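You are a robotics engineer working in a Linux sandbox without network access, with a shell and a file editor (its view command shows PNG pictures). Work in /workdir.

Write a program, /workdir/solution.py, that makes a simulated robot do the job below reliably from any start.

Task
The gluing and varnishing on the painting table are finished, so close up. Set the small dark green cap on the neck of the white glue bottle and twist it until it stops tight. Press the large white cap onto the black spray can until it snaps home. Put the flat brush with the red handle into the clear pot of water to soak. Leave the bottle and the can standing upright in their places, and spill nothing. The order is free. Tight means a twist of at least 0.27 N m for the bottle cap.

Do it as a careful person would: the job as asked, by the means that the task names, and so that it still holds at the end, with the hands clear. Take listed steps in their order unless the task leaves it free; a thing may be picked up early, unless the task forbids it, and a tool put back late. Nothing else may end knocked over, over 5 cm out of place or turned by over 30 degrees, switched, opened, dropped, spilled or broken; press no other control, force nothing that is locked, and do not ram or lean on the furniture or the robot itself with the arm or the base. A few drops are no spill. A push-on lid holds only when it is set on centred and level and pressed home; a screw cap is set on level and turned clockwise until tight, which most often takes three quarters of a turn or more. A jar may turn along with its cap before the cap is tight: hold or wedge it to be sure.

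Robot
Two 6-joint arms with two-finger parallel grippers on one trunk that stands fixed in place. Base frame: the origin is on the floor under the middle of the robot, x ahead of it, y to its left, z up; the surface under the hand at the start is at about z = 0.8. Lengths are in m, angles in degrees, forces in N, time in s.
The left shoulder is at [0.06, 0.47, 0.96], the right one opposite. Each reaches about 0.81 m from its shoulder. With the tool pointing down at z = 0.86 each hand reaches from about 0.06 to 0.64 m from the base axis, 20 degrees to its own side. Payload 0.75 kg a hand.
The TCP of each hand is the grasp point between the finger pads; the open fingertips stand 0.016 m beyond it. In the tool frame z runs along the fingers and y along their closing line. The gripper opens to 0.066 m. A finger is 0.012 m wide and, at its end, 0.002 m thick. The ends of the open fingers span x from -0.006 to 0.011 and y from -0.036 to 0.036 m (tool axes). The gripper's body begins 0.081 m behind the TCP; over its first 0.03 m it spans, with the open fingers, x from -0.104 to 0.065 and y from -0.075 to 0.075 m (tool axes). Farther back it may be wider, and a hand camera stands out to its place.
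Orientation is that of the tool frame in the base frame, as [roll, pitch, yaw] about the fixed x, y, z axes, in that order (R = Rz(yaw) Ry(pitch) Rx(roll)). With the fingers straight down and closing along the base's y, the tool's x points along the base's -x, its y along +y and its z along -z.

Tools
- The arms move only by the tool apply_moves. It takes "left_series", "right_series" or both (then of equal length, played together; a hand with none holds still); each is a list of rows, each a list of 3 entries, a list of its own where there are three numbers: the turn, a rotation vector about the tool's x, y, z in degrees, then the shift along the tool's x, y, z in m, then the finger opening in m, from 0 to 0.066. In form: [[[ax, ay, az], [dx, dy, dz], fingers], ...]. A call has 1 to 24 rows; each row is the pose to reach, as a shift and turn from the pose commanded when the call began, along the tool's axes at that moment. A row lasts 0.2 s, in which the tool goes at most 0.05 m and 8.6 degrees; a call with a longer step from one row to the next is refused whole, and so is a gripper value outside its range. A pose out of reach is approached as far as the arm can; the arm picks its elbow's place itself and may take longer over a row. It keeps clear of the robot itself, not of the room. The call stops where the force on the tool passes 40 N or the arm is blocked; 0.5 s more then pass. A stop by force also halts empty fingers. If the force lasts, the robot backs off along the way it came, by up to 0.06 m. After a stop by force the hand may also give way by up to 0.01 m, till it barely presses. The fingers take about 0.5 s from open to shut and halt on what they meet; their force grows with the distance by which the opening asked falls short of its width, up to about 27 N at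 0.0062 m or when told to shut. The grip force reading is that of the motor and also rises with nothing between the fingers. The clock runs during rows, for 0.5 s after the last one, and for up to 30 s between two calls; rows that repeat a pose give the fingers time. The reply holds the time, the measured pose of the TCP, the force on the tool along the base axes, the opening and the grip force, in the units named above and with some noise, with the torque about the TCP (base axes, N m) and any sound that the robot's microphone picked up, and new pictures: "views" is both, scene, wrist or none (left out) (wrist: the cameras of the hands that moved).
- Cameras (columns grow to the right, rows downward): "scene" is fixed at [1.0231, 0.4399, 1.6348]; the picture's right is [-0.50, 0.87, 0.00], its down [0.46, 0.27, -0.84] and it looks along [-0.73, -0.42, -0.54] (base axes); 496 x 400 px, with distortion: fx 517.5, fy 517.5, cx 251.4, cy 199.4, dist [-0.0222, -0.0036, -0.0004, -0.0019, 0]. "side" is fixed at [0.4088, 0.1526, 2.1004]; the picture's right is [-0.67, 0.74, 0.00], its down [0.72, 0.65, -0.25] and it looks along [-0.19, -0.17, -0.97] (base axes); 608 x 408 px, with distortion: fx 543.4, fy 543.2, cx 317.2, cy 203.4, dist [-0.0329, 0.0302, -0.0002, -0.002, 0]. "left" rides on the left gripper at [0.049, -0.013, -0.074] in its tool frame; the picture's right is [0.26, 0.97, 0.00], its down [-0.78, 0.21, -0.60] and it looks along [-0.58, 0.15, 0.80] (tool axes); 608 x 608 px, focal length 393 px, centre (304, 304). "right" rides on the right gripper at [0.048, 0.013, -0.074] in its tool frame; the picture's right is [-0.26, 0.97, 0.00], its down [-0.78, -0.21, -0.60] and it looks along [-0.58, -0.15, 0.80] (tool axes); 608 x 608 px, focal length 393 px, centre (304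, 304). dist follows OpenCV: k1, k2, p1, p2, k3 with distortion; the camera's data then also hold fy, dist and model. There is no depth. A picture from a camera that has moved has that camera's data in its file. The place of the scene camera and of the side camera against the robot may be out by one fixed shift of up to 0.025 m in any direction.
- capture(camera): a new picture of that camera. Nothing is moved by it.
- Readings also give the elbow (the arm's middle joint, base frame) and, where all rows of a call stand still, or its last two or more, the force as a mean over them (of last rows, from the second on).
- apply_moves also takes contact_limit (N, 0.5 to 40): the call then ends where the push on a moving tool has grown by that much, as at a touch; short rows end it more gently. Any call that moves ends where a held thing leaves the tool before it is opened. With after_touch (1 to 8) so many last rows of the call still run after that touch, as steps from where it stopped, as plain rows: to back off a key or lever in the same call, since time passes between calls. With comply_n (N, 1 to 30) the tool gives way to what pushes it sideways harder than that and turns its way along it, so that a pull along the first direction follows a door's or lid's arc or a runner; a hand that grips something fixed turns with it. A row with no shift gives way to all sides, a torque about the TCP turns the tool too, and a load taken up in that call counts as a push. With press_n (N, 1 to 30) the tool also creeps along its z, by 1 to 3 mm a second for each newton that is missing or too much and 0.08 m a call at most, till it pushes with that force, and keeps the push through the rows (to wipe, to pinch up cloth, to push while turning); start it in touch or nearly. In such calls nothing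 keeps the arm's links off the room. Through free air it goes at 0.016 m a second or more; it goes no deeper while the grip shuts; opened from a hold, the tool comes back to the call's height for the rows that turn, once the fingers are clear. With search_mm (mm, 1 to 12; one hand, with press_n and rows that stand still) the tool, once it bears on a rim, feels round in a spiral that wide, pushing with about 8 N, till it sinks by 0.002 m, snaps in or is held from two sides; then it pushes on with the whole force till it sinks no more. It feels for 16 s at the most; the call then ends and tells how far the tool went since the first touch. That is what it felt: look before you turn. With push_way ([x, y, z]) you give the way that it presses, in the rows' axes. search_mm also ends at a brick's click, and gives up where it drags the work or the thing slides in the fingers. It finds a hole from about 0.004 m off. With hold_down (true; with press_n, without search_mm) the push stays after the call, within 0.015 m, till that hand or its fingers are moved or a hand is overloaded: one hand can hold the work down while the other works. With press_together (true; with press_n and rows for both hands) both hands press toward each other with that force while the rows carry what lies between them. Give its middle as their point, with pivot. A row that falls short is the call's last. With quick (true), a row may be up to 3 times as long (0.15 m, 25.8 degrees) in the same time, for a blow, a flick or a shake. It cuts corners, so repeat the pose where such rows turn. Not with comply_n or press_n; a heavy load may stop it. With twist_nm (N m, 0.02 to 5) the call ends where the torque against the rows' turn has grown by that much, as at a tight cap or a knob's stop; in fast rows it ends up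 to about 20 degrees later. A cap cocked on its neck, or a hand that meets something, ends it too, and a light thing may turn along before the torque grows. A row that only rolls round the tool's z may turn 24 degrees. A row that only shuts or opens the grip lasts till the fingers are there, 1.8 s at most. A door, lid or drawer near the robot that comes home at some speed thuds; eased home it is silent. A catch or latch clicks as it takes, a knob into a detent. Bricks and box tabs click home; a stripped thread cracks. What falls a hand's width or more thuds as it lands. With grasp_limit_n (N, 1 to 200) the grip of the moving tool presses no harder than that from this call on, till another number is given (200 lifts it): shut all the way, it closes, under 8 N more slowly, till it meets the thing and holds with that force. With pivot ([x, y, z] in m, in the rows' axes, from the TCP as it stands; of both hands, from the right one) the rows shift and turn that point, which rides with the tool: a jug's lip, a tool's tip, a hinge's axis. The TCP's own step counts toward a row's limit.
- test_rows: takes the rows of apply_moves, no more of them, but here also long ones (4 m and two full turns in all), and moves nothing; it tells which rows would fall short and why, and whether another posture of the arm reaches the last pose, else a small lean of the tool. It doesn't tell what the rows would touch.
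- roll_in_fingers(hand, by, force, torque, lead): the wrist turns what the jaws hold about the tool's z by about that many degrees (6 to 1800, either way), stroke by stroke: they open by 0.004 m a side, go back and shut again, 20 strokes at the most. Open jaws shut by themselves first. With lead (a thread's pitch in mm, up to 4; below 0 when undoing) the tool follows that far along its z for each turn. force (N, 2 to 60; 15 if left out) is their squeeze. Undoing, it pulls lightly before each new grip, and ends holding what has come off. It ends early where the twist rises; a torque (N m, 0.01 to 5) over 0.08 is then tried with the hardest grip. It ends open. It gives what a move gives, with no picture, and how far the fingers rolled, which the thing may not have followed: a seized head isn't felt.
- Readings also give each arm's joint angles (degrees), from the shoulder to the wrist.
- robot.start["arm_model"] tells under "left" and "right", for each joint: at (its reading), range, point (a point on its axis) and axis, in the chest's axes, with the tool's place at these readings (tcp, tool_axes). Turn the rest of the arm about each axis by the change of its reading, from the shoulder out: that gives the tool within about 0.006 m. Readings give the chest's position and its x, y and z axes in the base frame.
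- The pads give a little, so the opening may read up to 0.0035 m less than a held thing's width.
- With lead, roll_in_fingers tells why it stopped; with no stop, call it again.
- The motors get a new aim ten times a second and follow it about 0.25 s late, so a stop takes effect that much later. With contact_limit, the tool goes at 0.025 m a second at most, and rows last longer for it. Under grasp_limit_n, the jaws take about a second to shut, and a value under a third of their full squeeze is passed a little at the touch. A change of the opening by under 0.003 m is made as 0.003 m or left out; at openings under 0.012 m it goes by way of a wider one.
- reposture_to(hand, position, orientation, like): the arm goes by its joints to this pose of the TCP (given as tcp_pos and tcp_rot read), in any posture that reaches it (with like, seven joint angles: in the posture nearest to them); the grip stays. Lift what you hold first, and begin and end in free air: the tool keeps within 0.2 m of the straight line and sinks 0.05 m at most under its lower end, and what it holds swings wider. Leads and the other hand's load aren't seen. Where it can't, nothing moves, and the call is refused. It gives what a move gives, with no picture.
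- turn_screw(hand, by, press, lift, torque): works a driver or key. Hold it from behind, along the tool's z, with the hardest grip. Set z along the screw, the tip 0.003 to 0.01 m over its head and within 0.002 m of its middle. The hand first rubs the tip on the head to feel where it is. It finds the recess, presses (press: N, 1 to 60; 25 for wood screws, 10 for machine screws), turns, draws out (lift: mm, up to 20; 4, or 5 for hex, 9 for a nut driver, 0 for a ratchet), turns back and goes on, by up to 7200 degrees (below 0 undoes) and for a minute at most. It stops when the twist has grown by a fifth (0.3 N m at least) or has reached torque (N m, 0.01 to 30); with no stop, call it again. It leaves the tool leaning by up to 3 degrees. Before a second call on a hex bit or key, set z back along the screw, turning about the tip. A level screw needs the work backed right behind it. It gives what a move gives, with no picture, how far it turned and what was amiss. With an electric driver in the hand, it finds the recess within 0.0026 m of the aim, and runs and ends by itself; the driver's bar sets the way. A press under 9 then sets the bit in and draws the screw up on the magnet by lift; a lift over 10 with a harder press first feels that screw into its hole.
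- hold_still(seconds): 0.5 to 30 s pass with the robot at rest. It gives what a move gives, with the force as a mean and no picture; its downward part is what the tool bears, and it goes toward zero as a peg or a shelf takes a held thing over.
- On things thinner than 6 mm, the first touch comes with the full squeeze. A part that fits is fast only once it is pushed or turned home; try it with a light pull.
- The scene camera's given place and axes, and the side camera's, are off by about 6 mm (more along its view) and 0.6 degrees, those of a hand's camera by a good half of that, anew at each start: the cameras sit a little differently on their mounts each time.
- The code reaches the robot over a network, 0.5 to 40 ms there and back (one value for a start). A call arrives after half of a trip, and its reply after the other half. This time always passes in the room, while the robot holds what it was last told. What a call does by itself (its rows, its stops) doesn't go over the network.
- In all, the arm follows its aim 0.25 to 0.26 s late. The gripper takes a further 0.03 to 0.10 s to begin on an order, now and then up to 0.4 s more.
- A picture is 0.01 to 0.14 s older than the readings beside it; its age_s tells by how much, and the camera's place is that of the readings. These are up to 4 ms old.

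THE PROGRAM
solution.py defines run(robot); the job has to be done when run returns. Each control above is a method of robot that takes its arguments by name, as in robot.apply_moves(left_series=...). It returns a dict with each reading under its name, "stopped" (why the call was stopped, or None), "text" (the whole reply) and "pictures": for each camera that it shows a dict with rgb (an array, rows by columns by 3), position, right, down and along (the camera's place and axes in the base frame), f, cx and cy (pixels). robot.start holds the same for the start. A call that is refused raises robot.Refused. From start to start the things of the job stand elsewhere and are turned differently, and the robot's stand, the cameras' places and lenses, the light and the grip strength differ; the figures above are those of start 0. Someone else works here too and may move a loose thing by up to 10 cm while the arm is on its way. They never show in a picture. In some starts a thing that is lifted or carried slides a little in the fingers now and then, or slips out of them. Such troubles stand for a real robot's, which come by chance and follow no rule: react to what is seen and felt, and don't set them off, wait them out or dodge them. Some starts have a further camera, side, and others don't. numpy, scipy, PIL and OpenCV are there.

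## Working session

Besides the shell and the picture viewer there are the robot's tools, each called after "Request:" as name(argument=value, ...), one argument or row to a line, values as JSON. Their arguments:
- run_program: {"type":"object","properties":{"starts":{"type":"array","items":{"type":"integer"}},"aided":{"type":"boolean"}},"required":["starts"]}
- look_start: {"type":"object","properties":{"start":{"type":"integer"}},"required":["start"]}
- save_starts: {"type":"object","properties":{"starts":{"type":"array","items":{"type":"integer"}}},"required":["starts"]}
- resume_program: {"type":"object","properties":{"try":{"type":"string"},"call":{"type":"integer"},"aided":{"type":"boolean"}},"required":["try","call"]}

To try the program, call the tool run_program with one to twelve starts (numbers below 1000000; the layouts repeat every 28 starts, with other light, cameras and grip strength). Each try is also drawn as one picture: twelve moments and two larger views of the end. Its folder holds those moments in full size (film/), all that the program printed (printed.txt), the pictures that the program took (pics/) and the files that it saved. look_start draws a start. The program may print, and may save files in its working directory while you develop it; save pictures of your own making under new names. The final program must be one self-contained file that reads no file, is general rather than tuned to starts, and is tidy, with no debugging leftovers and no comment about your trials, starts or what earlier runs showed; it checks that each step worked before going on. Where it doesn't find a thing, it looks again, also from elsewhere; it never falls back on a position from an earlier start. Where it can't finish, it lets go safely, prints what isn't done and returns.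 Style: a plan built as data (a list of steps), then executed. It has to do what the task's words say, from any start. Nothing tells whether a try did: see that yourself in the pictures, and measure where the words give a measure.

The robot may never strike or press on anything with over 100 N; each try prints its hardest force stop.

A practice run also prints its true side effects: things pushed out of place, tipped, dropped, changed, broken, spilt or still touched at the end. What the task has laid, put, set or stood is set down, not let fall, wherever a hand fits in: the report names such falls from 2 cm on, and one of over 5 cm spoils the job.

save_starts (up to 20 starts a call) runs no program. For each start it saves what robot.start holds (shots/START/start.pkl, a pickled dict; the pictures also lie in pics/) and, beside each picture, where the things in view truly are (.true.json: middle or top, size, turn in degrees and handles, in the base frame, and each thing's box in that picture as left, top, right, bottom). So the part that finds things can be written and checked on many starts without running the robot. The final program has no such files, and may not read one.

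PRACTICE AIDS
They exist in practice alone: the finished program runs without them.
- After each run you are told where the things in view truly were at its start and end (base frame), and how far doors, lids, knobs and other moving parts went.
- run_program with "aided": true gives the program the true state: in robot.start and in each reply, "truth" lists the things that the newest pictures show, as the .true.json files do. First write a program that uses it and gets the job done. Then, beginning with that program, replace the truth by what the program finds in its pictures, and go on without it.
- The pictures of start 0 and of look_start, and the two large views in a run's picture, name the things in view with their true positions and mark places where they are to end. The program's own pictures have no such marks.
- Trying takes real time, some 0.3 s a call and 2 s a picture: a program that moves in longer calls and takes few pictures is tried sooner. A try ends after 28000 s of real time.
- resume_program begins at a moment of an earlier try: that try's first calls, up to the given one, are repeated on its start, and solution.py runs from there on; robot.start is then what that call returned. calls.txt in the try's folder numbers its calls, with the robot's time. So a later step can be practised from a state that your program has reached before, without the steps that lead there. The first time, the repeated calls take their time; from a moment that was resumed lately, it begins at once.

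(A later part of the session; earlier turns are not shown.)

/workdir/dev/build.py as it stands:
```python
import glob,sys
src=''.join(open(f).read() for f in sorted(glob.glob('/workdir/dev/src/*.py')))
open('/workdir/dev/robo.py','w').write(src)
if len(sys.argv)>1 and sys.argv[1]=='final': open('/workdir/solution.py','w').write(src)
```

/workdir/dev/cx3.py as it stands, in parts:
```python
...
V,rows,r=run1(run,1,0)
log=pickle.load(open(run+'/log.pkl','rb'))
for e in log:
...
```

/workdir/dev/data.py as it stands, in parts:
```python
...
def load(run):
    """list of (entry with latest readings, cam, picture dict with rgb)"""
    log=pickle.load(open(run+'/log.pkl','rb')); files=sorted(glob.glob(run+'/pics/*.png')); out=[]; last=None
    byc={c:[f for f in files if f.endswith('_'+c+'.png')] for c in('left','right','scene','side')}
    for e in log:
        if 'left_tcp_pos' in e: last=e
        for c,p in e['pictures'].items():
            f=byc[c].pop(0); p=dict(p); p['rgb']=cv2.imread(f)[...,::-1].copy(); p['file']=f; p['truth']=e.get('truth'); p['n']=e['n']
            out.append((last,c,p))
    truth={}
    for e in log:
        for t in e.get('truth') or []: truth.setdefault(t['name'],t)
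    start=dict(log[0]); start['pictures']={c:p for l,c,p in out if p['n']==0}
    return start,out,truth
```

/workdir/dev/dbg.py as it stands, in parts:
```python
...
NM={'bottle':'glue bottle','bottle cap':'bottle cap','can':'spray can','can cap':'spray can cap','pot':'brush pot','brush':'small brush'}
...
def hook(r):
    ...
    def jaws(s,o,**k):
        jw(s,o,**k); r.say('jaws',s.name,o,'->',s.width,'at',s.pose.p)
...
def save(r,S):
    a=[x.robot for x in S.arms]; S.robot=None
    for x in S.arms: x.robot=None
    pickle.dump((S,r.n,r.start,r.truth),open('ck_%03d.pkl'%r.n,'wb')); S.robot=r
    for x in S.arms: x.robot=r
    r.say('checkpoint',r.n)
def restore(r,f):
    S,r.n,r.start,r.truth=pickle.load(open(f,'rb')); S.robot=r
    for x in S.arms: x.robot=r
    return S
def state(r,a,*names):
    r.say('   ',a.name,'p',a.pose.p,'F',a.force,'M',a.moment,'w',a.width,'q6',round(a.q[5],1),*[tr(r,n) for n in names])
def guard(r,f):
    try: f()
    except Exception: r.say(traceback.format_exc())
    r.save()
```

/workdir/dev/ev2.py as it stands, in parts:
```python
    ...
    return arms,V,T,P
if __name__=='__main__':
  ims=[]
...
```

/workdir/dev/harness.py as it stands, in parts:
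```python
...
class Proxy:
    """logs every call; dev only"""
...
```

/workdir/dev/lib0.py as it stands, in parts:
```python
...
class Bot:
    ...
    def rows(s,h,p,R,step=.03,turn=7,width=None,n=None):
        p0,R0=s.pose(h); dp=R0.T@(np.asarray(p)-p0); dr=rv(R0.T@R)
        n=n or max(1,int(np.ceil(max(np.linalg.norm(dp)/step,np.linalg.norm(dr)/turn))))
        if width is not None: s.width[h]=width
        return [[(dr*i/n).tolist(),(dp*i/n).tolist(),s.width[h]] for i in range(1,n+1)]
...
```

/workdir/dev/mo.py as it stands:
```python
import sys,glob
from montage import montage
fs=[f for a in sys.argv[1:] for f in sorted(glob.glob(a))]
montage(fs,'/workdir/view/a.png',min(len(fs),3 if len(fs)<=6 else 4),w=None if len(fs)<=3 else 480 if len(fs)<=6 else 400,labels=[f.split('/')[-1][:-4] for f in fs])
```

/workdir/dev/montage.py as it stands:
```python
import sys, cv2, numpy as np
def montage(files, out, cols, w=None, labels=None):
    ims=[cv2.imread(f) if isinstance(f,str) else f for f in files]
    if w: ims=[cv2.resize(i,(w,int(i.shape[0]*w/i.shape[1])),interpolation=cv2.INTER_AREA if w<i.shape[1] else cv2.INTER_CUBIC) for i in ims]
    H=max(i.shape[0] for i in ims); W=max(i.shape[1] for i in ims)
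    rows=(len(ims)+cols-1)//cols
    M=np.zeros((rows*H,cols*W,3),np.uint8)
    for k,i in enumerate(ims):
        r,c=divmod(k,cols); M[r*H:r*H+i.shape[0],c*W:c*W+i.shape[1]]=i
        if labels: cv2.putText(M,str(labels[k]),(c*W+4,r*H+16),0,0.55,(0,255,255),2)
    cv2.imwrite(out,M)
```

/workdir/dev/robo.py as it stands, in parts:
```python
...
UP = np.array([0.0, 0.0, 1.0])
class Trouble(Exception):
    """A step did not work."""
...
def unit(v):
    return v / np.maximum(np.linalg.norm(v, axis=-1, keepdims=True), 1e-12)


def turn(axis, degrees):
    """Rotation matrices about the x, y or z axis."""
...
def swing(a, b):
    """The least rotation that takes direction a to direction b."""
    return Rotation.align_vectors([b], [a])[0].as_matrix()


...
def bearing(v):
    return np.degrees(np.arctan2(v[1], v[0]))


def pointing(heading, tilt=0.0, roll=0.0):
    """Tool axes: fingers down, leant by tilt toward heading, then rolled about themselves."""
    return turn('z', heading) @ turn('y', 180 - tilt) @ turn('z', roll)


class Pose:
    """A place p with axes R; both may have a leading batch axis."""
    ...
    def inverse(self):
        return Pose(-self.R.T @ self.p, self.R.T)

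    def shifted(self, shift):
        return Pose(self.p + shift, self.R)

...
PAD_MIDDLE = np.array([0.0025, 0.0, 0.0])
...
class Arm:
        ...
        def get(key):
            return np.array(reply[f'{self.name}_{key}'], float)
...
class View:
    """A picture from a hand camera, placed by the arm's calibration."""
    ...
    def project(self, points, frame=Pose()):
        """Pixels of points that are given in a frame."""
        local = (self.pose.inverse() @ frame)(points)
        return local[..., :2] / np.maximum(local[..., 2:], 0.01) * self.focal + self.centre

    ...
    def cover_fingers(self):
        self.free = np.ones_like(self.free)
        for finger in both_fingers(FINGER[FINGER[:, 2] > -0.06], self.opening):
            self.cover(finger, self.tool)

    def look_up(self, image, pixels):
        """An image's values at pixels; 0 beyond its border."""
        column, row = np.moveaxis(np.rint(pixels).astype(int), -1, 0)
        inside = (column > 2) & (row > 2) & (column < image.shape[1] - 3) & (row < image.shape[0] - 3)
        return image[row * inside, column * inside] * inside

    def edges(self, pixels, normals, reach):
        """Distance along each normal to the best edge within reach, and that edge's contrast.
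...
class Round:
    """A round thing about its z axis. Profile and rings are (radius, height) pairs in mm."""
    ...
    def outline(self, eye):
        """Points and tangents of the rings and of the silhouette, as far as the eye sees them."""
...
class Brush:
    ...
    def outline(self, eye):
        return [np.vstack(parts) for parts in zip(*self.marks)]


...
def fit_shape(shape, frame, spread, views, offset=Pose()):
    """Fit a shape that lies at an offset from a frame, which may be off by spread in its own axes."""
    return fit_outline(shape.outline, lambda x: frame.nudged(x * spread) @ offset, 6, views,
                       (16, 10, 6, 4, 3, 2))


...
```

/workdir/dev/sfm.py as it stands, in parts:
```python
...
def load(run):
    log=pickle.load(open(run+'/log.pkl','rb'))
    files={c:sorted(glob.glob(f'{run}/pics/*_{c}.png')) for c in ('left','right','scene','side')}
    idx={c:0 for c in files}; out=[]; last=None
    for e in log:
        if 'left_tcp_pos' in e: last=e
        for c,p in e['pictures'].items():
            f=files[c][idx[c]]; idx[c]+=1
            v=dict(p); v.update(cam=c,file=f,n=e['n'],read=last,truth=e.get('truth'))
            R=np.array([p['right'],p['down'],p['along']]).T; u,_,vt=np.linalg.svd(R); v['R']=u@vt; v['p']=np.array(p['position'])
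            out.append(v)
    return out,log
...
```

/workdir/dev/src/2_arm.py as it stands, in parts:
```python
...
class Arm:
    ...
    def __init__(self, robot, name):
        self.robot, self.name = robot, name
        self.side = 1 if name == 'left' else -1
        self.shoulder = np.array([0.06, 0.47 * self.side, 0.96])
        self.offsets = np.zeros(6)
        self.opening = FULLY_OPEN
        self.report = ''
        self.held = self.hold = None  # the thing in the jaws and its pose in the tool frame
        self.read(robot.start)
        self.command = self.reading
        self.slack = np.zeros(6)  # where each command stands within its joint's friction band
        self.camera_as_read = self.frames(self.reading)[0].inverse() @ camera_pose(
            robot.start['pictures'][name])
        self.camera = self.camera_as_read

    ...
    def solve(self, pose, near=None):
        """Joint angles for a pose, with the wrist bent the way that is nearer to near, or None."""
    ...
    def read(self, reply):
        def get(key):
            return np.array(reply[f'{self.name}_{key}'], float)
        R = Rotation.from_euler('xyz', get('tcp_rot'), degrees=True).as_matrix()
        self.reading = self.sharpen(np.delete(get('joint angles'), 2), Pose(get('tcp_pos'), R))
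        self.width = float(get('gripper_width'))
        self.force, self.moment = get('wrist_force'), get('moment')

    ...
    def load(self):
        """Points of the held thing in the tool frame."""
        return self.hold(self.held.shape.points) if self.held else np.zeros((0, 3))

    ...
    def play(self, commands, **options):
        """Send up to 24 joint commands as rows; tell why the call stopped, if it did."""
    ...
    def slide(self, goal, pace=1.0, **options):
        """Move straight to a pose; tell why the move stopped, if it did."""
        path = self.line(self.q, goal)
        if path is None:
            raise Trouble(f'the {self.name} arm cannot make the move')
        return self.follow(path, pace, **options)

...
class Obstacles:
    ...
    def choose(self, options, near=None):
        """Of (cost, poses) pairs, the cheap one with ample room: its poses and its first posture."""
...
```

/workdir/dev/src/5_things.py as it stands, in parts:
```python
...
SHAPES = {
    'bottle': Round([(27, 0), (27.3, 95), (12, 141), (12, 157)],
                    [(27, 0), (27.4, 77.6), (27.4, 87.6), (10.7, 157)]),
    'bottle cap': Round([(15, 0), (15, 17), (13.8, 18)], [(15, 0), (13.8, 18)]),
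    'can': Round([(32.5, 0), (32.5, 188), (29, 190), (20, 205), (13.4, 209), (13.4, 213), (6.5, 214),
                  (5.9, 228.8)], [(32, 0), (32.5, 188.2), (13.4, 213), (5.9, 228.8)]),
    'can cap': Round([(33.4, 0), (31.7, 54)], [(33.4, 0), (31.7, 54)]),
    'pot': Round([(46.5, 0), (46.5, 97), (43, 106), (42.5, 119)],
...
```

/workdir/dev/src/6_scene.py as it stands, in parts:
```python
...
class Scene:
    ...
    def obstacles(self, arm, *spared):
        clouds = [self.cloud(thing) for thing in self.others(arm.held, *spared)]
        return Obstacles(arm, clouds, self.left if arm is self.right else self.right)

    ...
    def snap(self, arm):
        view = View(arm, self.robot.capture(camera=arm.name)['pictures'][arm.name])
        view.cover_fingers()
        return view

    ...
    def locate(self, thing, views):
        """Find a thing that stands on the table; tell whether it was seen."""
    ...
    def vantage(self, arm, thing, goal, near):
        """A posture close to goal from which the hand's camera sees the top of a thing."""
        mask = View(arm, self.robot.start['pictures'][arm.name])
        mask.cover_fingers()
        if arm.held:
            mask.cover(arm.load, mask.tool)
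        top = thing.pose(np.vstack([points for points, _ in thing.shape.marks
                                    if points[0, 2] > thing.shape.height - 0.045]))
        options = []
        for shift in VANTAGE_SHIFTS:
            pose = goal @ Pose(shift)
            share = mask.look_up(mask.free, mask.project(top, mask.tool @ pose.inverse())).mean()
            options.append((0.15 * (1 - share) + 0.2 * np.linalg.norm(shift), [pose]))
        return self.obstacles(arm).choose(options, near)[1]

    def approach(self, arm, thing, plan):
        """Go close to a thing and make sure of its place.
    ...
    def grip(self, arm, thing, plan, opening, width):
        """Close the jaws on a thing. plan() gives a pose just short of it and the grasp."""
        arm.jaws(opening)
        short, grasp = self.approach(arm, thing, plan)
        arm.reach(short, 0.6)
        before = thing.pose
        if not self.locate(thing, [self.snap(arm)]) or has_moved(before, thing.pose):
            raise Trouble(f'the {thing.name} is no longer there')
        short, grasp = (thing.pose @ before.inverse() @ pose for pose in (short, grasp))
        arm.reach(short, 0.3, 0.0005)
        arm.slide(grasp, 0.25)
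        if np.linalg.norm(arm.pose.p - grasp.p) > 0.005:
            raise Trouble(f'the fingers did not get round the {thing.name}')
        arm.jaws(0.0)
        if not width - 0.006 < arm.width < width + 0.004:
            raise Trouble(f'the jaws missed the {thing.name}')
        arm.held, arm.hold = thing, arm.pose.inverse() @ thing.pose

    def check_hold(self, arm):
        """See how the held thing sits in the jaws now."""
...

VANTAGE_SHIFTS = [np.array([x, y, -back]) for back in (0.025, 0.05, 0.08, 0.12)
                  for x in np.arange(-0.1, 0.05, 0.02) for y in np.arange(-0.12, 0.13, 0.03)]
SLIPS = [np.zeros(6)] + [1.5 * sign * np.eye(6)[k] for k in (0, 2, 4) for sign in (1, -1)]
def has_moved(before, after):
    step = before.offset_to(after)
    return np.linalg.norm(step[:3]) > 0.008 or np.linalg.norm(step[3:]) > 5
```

```bash
cd /workdir/runs/019_start1; cat dev.txt; python /workdir/dev/mo.py 'ov/*'
```

```text
 39 reach right [0.2888, -0.277, 0.8768] calls 4 err [-0.3, -0.4, 1.4] [-0.2, -0.2, 0.7] q [40.0, 0.0, 127.0, 0.0, 52.0, 0.0]
 41 reach right [0.2888, -0.277, 0.8418] calls 2 err [-0.2, 0.5, 0.8] [0.3, 0.0, 0.0] q [40.0, 5.0, 130.0, -0.0, 45.0, 1.0]
 41     right p [0.2886, -0.2765, 0.841] F [0.6, 0.9, 3.6] M [0.15, -0.13, 0.0] w 0.066 q6 0.6 ([0.31, -0.26, 0.827], -90.0, 0)
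 42 locate can cap 1 True sup 0.81 p [0.3111, -0.2589, 0.7981] moved [0.9, 0.0, -1.7] err [1.1, 1.1]
 43 [21.0134, -0.1323, 3.0747]
 43     right p [0.2942, -0.2726, 0.8387] F [-10.7, -7.7, -0.2] M [0.23, -0.38, 0.03] w 0.066 q6 -0.3 ([0.31, -0.26, 0.827], -90.0, 0)
 44 locate can cap 1 True sup 0.79 p [0.311, -0.2589, 0.7981] moved [-0.1, 0.0, -0.1] err [1.0, 1.1]
 45 [10.621, 0.674, 1.0622]
 45     right p [0.3017, -0.2653, 0.8407] F [-9.7, -9.4, 0.5] M [0.34, -0.28, -0.02] w 0.066 q6 -0.3 ([0.31, -0.26, 0.827], -90.0, 0)
 46 locate can cap 1 True sup 0.81 p [0.3109, -0.2587, 0.7981] moved [-0.1, 0.1, 0.1] err [0.9, 1.3]
 47 [5.9985, -0.2046, 0.4616]
 47     right p [0.3058, -0.2629, 0.8413] F [-9.0, -9.7, 1.0] M [0.04, 0.1, -0.04] w 0.066 q6 0.4 ([0.31, -0.26, 0.827], -90.0, 0)
 48 locate can cap 1 True sup 0.86 p [0.3112, -0.259, 0.798] moved [0.2, -0.2, -0.2] err [1.2, 1.0]
 49 [-1.6889, -0.2734, -0.3609]
 49     right p [0.3117, -0.258, 0.8422] F [-11.4, -9.5, -0.4] M [0.33, -0.47, 0.05] w 0.066 q6 0.4 ([0.31, -0.26, 0.827], -90.0, 0)
 50 locate can cap 1 True sup 0.81 p [0.311, -0.2592, 0.7978] moved [-0.2, -0.2, -0.2] err [1.0, 0.8]
 51 [-4.2784, 0.2969, -0.5682]
 51     right p [0.3133, -0.2559, 0.8424] F [-11.4, -8.8, 0.6] M [0.3, -0.48, 0.02] w 0.066 q6 -0.2 ([0.31, -0.26, 0.827], -90.0, 0)
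 52 locate can cap 1 True sup 0.81 p [0.3108, -0.2589, 0.7979] moved [-0.1, 0.3, 0.1] err [0.8, 1.1]
 53 jaws right 0 -> 0.064 at [0.3135, -0.2553, 0.8425]
 54 hold can cap sup 0.9 p [4.2, -0.2, 44.4] axis [-0.2, -0.0] change [-0.1, 1.0, -0.2] w 0.064 truth ([0.31, -0.26, 0.827], -90.0, 0)
 56 hold can cap sup 0.89 p [4.2, -0.2, 44.4] axis [-0.3, -0.0] change [-0.0, 0.0, -0.0] w 0.064 truth ([0.31, -0.26, 0.856], -90.0, 0)
 56     right p [0.3136, -0.2553, 0.8707] F [-1.5, -1.5, -10.5] M [0.32, -0.3, -0.07] w 0.064 q6 -0.3 ([0.31, -0.26, 0.856], -90.0, 0)
 56 checkpoint 56
```

View /workdir/view/a.png

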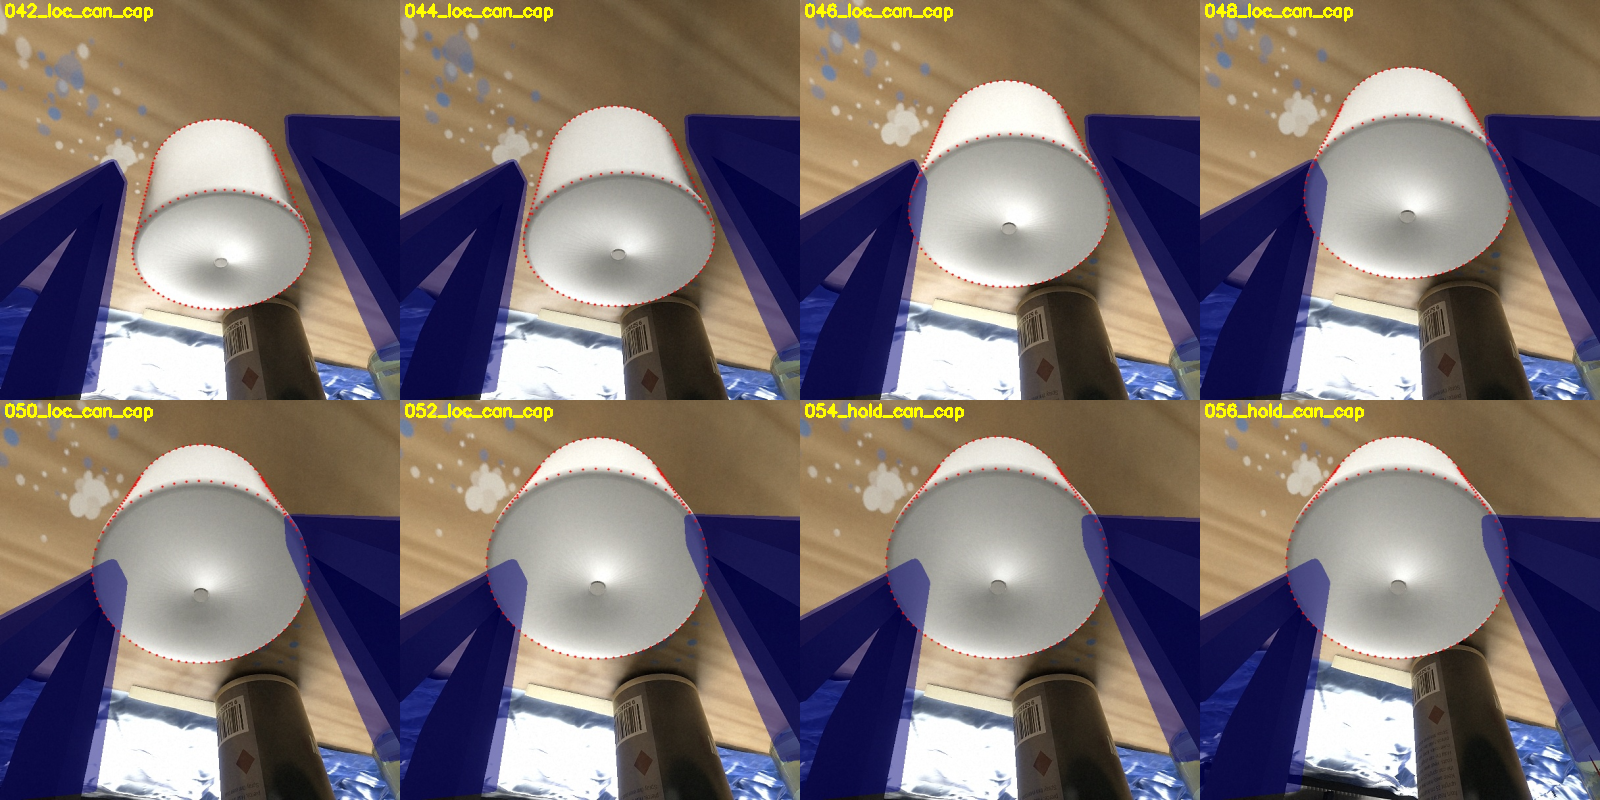

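```bash
cd /workdir/dev; cat > rf.py <<'E'
from dbg import *
import glob,json
np.set_printoptions(precision=2,suppress=True,linewidth=200)
def views_of(run,ck,ns):
    S=pickle.load(open(ck,'rb'))[0]; log=pickle.load(open(run+'/log.pkl','rb')); out=[]
    files={c:sorted(glob.glob(f'{run}/pics/*_{c}.png')) for c in('left','right')}
    todo=[(e,c) for e in log for c in e['pictures'] if c in files]
    fl={c:files[c][len(files[c])-sum(1 for e,k in todo if k==c):] for c in files}
    for e in log:
        if 'left_tcp_pos' in e:
            for a in S.arms: a.read(e)
        for c,p in e['pictures'].items():
            if c in fl:
                f=fl[c].pop(0)
                if e['n'] in ns:
                    v=View(getattr(S,c),dict(p,rgb=cv2.imread(f)[...,::-1].copy())); v.cover_fingers(); out.append(v)
    return S,out
def refine(make,x0,sp,views,poses):
    """fit shape parameters; each view has its own x, y"""
    x=np.array(x0,float)
    for reach in (6,4,3,3,2,2):
        sh=make(x); poses=[fit_shape(sh,p,np.array([.003,.003,.0003,0,0,0]),[v])[0] for v,p in zip(views,poses)]
        N=np.diag(1/np.array(sp)**2); b=N@(np.array(x0)-x); sup=[]
        for v,p in zip(views,poses):
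            eye=(p.inverse()@v.pose).p; pts,tg=sh.outline(eye); uv=v.project(pts,p); n=unit(v.project(pts+1e-4*tg,p)-uv)[:,::-1]*[1,-1]
            gap,c=v.edges(uv,n,reach); ok=(c>4)&(v.look_up(v.free,uv)>0); J=[]
            for d in np.eye(len(x))*1e-3:
                q=make(x+d).outline(eye)[0]; q=q[cKDTree(q).query(pts)[1]]; J.append(((v.project(q,p)-uv)*n).sum(1)/1e-3)
            for d in np.eye(3)[:2]*1e-4: J.append(((v.project(pts+d,p)-uv)*n).sum(1)/.1)
            J=np.array(J).T; ok&=np.abs(J).max(1)<50; J,g=J[ok],gap[ok]; w=1/(1+(g/(.5*reach))**2)**2
            A=J.T@(J*w[:,None]); c_=J.T@(w*g); k=len(x); K=A[:k,k:]@np.linalg.inv(A[k:,k:]); N+=A[:k,:k]-K@A[k:,:k]; b+=c_[:k]-K@c_[k:]
            sup.append((np.abs(g)<1.2).sum()/(v.look_up(v.free,uv)>0).sum())
        x=x+np.linalg.solve(N,b)
    print(x,np.array(sup)); print(np.array([p.p for p in poses]).T*1e3)
    return x
if __name__=='__main__':
    S,V=views_of('../runs/019_start1','../runs/018_start1/ck_034.pkl',(8,10,12,14,16,18)); V+=views_of('../runs/018_start1','../runs/018_start1/ck_034.pkl',(37,40))[1]
    p=S.things['can cap'].pose; print(len(V),p.p)
    refine(lambda x:Round([(x[0],0),(x[1],50),(30.5,54)],[(x[2],0),(x[3],x[4])]),[33.2,32,33.2,31.6,52.5],[1,1,1,1,2],V,[p]*len(V))
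E
python - <<'E'
import pickle
print([(e['n'],list(e['pictures'])) for e in pickle.load(open('/workdir/runs/019_start1/log.pkl','rb')) if e['pictures']])
E
sed -i 's/(8,10,12,14,16,18)/(42,44,46,48,50,52)/' rf.py; python rf.py
```

```text
[(42, ['right']), (44, ['right']), (46, ['right']), (48, ['right']), (50, ['right']), (52, ['right']), (54, ['right']), (56, ['right'])]
8 [ 0.31 -0.26  0.8 ]
[32.93 31.89 33.14 31.41 52.87] [0.77 0.73 0.83 0.88 0.88 0.87 0.9  0.85]
[[ 310.54  310.46  310.48  310.77  310.64  310.51  310.45  310.21]
 [-259.19 -259.22 -258.96 -259.17 -259.32 -259.06 -259.33 -259.35]
 [ 799.67  799.69  799.8   799.64  799.47  799.61  799.37  799.48]]
```

```bash
cd /workdir/dev; python - <<'E'
s=open('src/5_things.py').read()
s=s.replace("Round([(33.4, 0), (31.7, 54)], [(33.4, 0), (31.7, 54)])","Round([(33, 0), (31.9, 51.5), (30.5, 54)], [(33.1, 0), (31.4, 52.9)])")
open('src/5_things.py','w').write(s)
s=open('src/6_scene.py').read()
s=s.replace('''        for shift in VANTAGE_SHIFTS:
            pose = goal @ Pose(shift)
''','''        for shift in VANTAGE_SHIFTS @ turn('z', bearing(goal.R[:, 1]) - 90).T:
            pose = goal.shifted(shift)
''')
s=s.replace("np.linalg.norm(shift), [pose]))\n        return self.obstacles(arm).choose","np.linalg.norm(shift), [pose, goal]))\n        return self.obstacles(arm, thing).choose")
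s=s.replace('''VANTAGE_SHIFTS = [np.array([x, y, -back]) for back in (0.025, 0.05, 0.08, 0.12)
                  for x in np.arange(-0.1, 0.05, 0.02) for y in np.arange(-0.12, 0.13, 0.03)]''','''VANTAGE_SHIFTS = np.array([(x, y, z) for x in np.arange(-0.06, 0.11, 0.02)
                           for y in np.arange(-0.12, 0.13, 0.03) for z in (0.03, 0.06, 0.1, 0.14)])''')
a=s.index("        arm.jaws(opening)\n"); b=s.index("        if np.linalg.norm(arm.pose.p - grasp.p)")
s=s[:a]+'''        arm.jaws(opening)
        *lead, short, grasp = self.approach(arm, thing, plan)
        for pose in (*lead, short):
            arm.reach(pose, 0.5)
        before = thing.pose
        if not self.locate(thing, [self.snap(arm)]) or has_moved(before, thing.pose):
            raise Trouble(f'the {thing.name} is no longer there')
        short, grasp = (thing.pose @ before.inverse() @ pose for pose in (short, grasp))
        arm.reach(short, 0.3, 0.0007)
        arm.slide(grasp, 0.25)
'''+s[b:]
s=s.replace("plan() gives a pose just short of it and the grasp.","plan() gives the poses that lead up to the grasp.")
open('src/6_scene.py','w').write(s)
E
python build.py
cat > ../solution.py <<'E'
import sys,time; sys.path.insert(0,'/workdir/dev')
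from dbg import *
def run(robot):
    r=Proxy(robot); hook(r)
    def go():
        S=restore(r,'/workdir/runs/018_start1/ck_034.pkl'); R=S.right
        for t in S.things.values(): t.shape=SHAPES[t.name]
        cap,can=S.things['can cap'],S.things['can']
        def plan():
            p=cap.pose.p+UP*(.054-.012); b=bearing(p-R.shoulder); O=S.obstacles(R,cap); o=[]
            for d in range(-150,151,15):
                g=Pose(p,pointing(b+d))@Pose(-PAD_MIDDLE+[0,.002,0]); s=g@Pose([.028,0,0]); o.append((abs(d)*5e-5,[s.shifted(UP*.035),s,g]))
            return O.choose(o)
        S.grip(R,cap,plan,.066,.065); state(r,R,'can cap')
        R.slide(R.pose.shifted(UP*.03),.5); S.check_hold(R)
        def plan2():
            p=can.pose.p+UP*(.229+.01); b=bearing(p-R.shoulder); O=S.obstacles(R,can); o=[]
            for d in range(-150,151,15):
                M=pointing(b+d); M=swing(M@R.hold.axis,UP)@M; g=Pose(p-M@R.hold.p,M)
                o.append((abs(d)*5e-5,[g,g.shifted(-UP*.04)]))
            return O.choose(o)
        a,b=S.approach(R,can,plan2); S.check_hold(R)
        R.reach(a,.6); R.reach(b,.3,.0007); S.snap(R); state(r,R,'can cap','can'); R.jaws(0); S.b=b; save(r,S)
        for f in (5,10,15,20,25,30):
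            R.play([R.command]*10,press_n=f); state(r,R,'can cap','can')
            if 'click' in R.report or 'snap' in R.report: break
        for k in range(6):
            R.play([R.command+R.solve(R.pose.shifted(UP*.003),R.q)-R.q]*3); state(r,R,'can cap','can')
    guard(r,go)
E
```

```text
(no output)
```

Request:
resume_program(
  try="runs/018_start1",
  call=34,
  aided=true,
)

```text
start 1: the program ran to its end; ended at 98 s after 8 calls; force stops 0; side effects: spray matt/cap is still touched; picture: runs/020_start1/film.png
truly, at the start (base frame, m): glue bottle middle [0.396, 0.223, 0.878], turned 85.0 degrees; spray can middle [0.415, -0.164, 0.905], turned -87.0 degrees; small brush middle [0.321, -0.005, 0.805], turned 90.0 degrees; brush pot middle [0.404, 0.009, 0.86], turned -3.0 degrees; spray nozzle middle [0.415, -0.164, 1.022], slid to -0.0 (shut 0.0, open 0.003); bottle cap middle [0.29, 0.18, 0.809], turned -90.0 degrees; spray can cap middle [0.31, -0.26, 0.827], turned -90.0 degrees
truly, at the end (base frame, m): glue bottle middle [0.396, 0.223, 0.878], turned 85.0 degrees; spray can middle [0.415, -0.164, 0.905], turned -87.0 degrees; small brush middle [0.321, -0.005, 0.805], turned 90.0 degrees; brush pot middle [0.404, 0.009, 0.86], turned -3.0 degrees; spray can cap middle [0.313, -0.261, 0.827], turned -91.0 degrees; spray nozzle middle [0.415, -0.164, 1.022], slid to -0.0 (shut 0.0, open 0.003); bottle cap middle [0.29, 0.18, 0.809], turned -90.0 degrees
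truly, parts that move: spray nozzle slides from 0 (shut) to 3 (open) mm: -0 at the start, -0 to -0 on the way, -0 at the end
```

```bash
cd /workdir/runs/020_start1; cat dev.txt; python /workdir/dev/mo.py 'ov/*'
```

```text
 35 jaws right 0.066 -> 0.066 at [0.2722, -0.3469, 1.1575]
 37 locate can cap 1 True sup 0.91 p [0.3102, -0.2593, 0.7997] moved [-0.0, -0.4, -0.1] err [0.2, 0.7]
 38 reach right [0.2849, -0.2551, 0.8767] calls 1 err [0.9, 1.2, 0.1] [0.1, 0.1, -0.1] q [44.0, 2.0, 125.0, -0.0, 53.0, 49.0]
 39 reach right [0.2849, -0.2551, 0.8417] calls 1 err [0.5, -0.8, 1.5] [0.2, 0.1, -0.1] q [44.0, 7.0, 127.0, -0.0, 46.0, 48.0]
 40 locate can cap 1 True sup 0.75 p [0.3104, -0.2594, 0.7994] moved [0.2, -0.1, -0.3] err [0.4, 0.6]
 41 reach right [0.2852, -0.2552, 0.8414] calls 1 err [-0.1, -0.5, 1.4] [-0.0, 0.0, -0.2] q [44.0, 7.0, 127.0, 0.0, 45.0, 48.0]
 42 Traceback (most recent call last):
  File "/workdir/dev/dbg.py", line 61, in guard
    try: f()
         ~^^
  File "solution.py", line 14, in go
    S.grip(R,cap,plan,.066,.065); state(r,R,'can cap')
    ~~~~~~^^^^^^^^^^^^^^^^^^^^^^
  File "/workdir/dev/robo.py", line 916, in grip
    raise Trouble(f'the fingers did not get round the {thing.name}')
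robo.Trouble: the fingers did not get round the can cap
```

View /workdir/view/a.png

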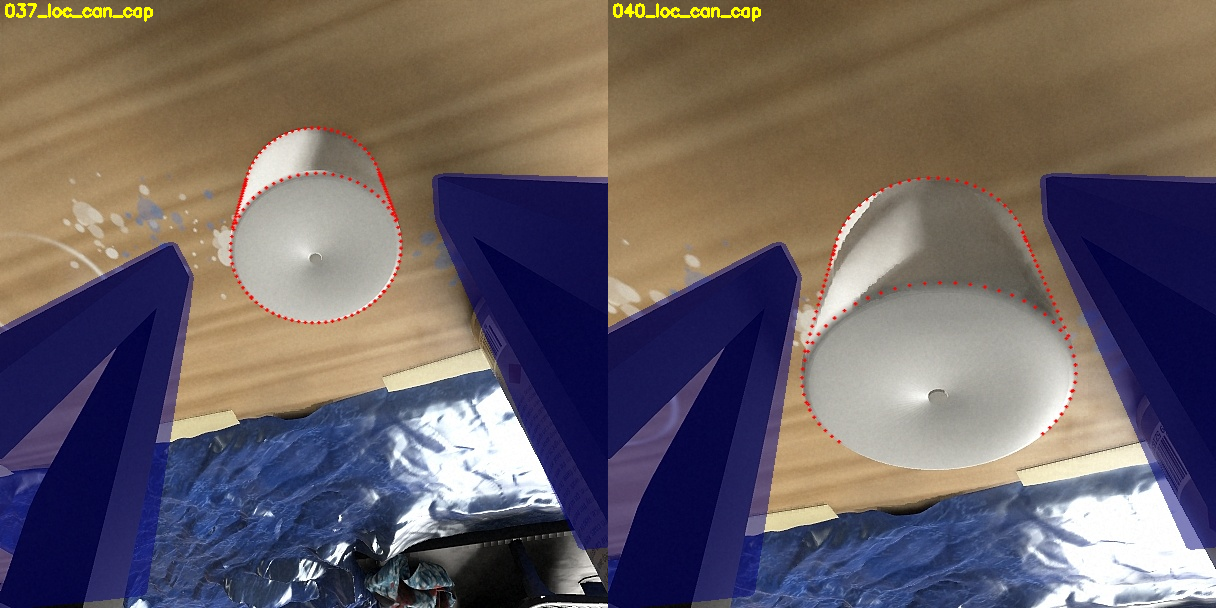

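```bash
cd /workdir/dev; cat > lg.py <<'E'
from dbg import *
import sys,glob
np.set_printoptions(precision=4,suppress=True,linewidth=200)
run,ck,hand,a,b=sys.argv[1:6]
S=pickle.load(open(ck,'rb'))[0]; A=getattr(S,hand)
for e in pickle.load(open(run+'/log.pkl','rb')):
    if hand+'_tcp_pos' in e and int(a)<=e['n']<=int(b):
        A.read(e); rows=e['kw'].get(hand+'_series')
        print(e['n'],A.pose.p,'q',np.round(A.q,2),'F',A.force,A.moment,A.width,rows and (len(rows),np.round(np.array(rows[-1][1])*1e3,1).tolist(),np.round(rows[-1][0],1).tolist()),[(t['centre'],t.get('tilt')) for t in e.get('truth',[]) if t['name'] in [NM[n] for n in sys.argv[6:]]])
E
python lg.py ../runs/020_start1 ../runs/018_start1/ck_034.pkl right 36 50 'can cap'
```

```text
36 [ 0.2837 -0.2536  0.9065] q [ 44.34  -1.05 122.13  -0.52  58.98  48.88] F [1.8 1.4 7.3] [-0.31  0.32  0.01] 0.066 (16, [24.0, 83.4, 261.4], [3.3, 2.6, -10.0]) [([0.31, -0.26, 0.827], 0)]
38 [ 0.2842 -0.2538  0.8766] q [ 43.99   2.43 124.65  -0.05  53.07  48.73] F [1.5 3.1 7.8] [-0.36  0.24  0.07] 0.066 (4, [-0.8, -1.0, 30.2], [-0.3, 0.4, 0.5]) [([0.31, -0.26, 0.827], 0)]
39 [ 0.2844 -0.2559  0.8402] q [ 43.67   7.17 127.33  -0.01  45.73  48.43] F [3.1 3.3 6.7] [-0.33  0.27  0.06] 0.066 (4, [-0.4, -1.1, 35.7], [-0.1, 0.1, 0.1]) [([0.31, -0.26, 0.827], 0)]
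41 [ 0.2852 -0.2558  0.84  ] q [ 43.55   7.18 127.36   0.06  45.46  48.17] F [ 7.3  7.5 -1.5] [-0.41  0.26  0.03] 0.066 (1, [-3.2, 3.3, -8.5], [-1.1, -0.9, 0.1]) [([0.31, -0.26, 0.827], 0)]
42 [ 0.3094 -0.2597  0.8383] q [ 40.11   9.98 123.67   0.06  46.91  44.81] F [-10.4  -8.7   0. ] [ 0.32 -0.32 -0.08] 0.066 (7, [-26.2, -1.9, 7.2], [1.2, 0.9, 0.1]) [([0.313, -0.261, 0.827], 0)]
```

```bash
cd /workdir/dev; python - <<'E'
s=open('src/6_scene.py').read()
a=s.index("        arm.slide(grasp, 0.25)\n"); b=s.index("        arm.jaws(0.0)")
s=s[:a]+"        arm.reach(grasp, 0.25)\n"+s[b:]
open('src/6_scene.py','w').write(s)
E
python build.py
```

```text
(no output)
```

Request:
resume_program(
  try="runs/018_start1",
  call=34,
  aided=true,
)

```text
start 1: the program ran to its end; ended at 130 s after 33 calls; force stops 0; side effects: spray matt/cap is still touched; picture: runs/021_start1/film.png
truly, at the start (base frame, m): glue bottle middle [0.396, 0.223, 0.878], turned 85.0 degrees; spray can middle [0.415, -0.164, 0.905], turned -87.0 degrees; small brush middle [0.321, -0.005, 0.805], turned 90.0 degrees; brush pot middle [0.404, 0.009, 0.86], turned -3.0 degrees; spray nozzle middle [0.415, -0.164, 1.022], slid to -0.0 (shut 0.0, open 0.003); bottle cap middle [0.29, 0.18, 0.809], turned -90.0 degrees; spray can cap middle [0.31, -0.26, 0.827], turned -90.0 degrees
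truly, at the end (base frame, m): glue bottle middle [0.396, 0.223, 0.878], turned 85.0 degrees; spray can middle [0.413, -0.166, 0.912], turned -86.0 degrees; small brush middle [0.321, -0.005, 0.805], turned 90.0 degrees; brush pot middle [0.404, 0.009, 0.86], turned -3.0 degrees; spray can cap middle [0.413, -0.166, 1.023], turned -41.0 degrees; spray nozzle middle [0.413, -0.166, 1.029], slid to -0.0 (shut 0.0, open 0.003); bottle cap middle [0.29, 0.18, 0.809], turned -90.0 degrees; cotton rag middle [0.769, -0.3, 0.825], its own corners [[0.72, -0.279, 0.815], [0.719, -0.289, 0.815], [0.815, -0.339, 0.82], [0.82, -0.265, 0.825]], 31% lying open
truly, parts that move: spray nozzle slides from 0 (shut) to 3 (open) mm: -0 at the start, -0 to -0 on the way, -0 at the end
```

```bash
cd /workdir/runs/021_start1; tail -n +7 dev.txt; rm ov/03* ov/040*; python /workdir/dev/mo.py 'ov/*'
```

```text
 45 reach right [0.3131, -0.2575, 0.8415] calls 2 err [0.4, 0.1, 1.0] [0.1, 0.1, -0.4] q [40.0, 10.0, 123.0, 0.0, 47.0, 44.0]
 46 jaws right 0.0 -> 0.0648 at [0.3138, -0.2576, 0.8417]
 46     right p [0.3138, -0.2576, 0.8417] F [-2.5, -2.5, -2.7] M [0.33, -0.29, -0.01] w 0.0648 q6 44.5 ([0.314, -0.259, 0.828], -87.0, 0)
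 48 hold can cap sup 0.92 p [-1.2, -0.1, 41.1] axis [0.2, -0.5] change [-4.4, 1.6, -1.0] w 0.0648 truth ([0.314, -0.259, 0.857], -87.0, 0)
 51 locate can 1 True sup 0.8 p [0.4141, -0.1627, 0.7984] moved [-0.7, -0.4, -1.5] err [-0.9, 1.3]
 52 hold can cap sup 0.95 p [-1.1, -0.1, 41.1] axis [-0.3, -0.5] change [0.1, 0.0, -0.0] w 0.0648 truth ([0.476, -0.235, 1.096], -43.0, 0)
 54 reach right [0.4129, -0.163, 1.0785] calls 2 err [-1.0, 0.7, 0.6] [0.1, 0.1, -0.1] q [41.0, 24.0, 53.0, -1.0, 103.0, 0.0]
 57 reach right [0.4129, -0.163, 1.0385] calls 3 err [-0.6, -0.0, 0.3] [0.3, -0.5, 0.6] q [41.0, 22.0, 64.0, -1.0, 94.0, 1.0]
 58     right p [0.4134, -0.1627, 1.0382] F [6.8, 5.8, -0.8] M [-0.02, 0.19, -0.05] w 0.0648 q6 0.9 ([0.415, -0.164, 1.024], -43.0, 1) ([0.415, -0.164, 0.905], -87.0, 0)
 59 jaws right 0 -> 0.0648 at [0.4134, -0.1627, 1.0384]
 59 checkpoint 59
 60     right p [0.4136, -0.1626, 1.0304] F [12.9, 12.7, 13.2] M [-0.29, 0.42, -0.04] w 0.0648 q6 0.6 ([0.415, -0.164, 1.017], -42.0, 1) ([0.415, -0.164, 0.905], -87.0, 0)
 61    >> apply_moves ['heard: snap']
 61     right p [0.4134, -0.1627, 1.0287] F [12.9, 12.2, 18.8] M [-0.14, 0.6, -0.02] w 0.0645 q6 0.7 ([0.415, -0.164, 1.016], -42.0, 0) ([0.415, -0.164, 0.905], -87.0, 0)
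 62     right p [0.4134, -0.1628, 1.0288] F [3.2, 3.5, 9.1] M [0.22, 0.07, -0.02] w 0.0645 q6 0.6 ([0.415, -0.164, 1.016], -42.0, 0) ([0.415, -0.164, 0.905], -87.0, 0)
 63     right p [0.4129, -0.1632, 1.0288] F [-5.6, -5.5, -2.4] M [0.47, -0.35, 0.02] w 0.0645 q6 0.6 ([0.415, -0.164, 1.016], -41.0, 0) ([0.415, -0.164, 0.905], -87.0, 0)
 64     right p [0.4119, -0.1641, 1.029] F [-14.9, -13.8, -10.8] M [0.41, -0.27, -0.04] w 0.0645 q6 0.6 ([0.414, -0.165, 1.016], -41.0, 0) ([0.415, -0.165, 0.905], -86.0, 1)
 65     right p [0.4112, -0.165, 1.0296] F [-17.8, -15.8, -12.2] M [0.34, -0.26, -0.04] w 0.0645 q6 0.6 ([0.413, -0.166, 1.017], -41.0, 0) ([0.413, -0.166, 0.906], -86.0, 0)
 66     right p [0.4112, -0.1652, 1.0332] F [-16.9, -14.4, -13.1] M [0.35, -0.24, -0.04] w 0.0645 q6 0.6 ([0.413, -0.166, 1.02], -41.0, 0) ([0.413, -0.166, 0.909], -86.0, 0)
 67     right p [0.4114, -0.165, 1.0359] F [-17.1, -14.5, -13.4] M [0.33, -0.28, -0.03] w 0.0645 q6 0.6 ([0.413, -0.166, 1.023], -41.0, 0) ([0.413, -0.166, 0.912], -86.0, 0)
```

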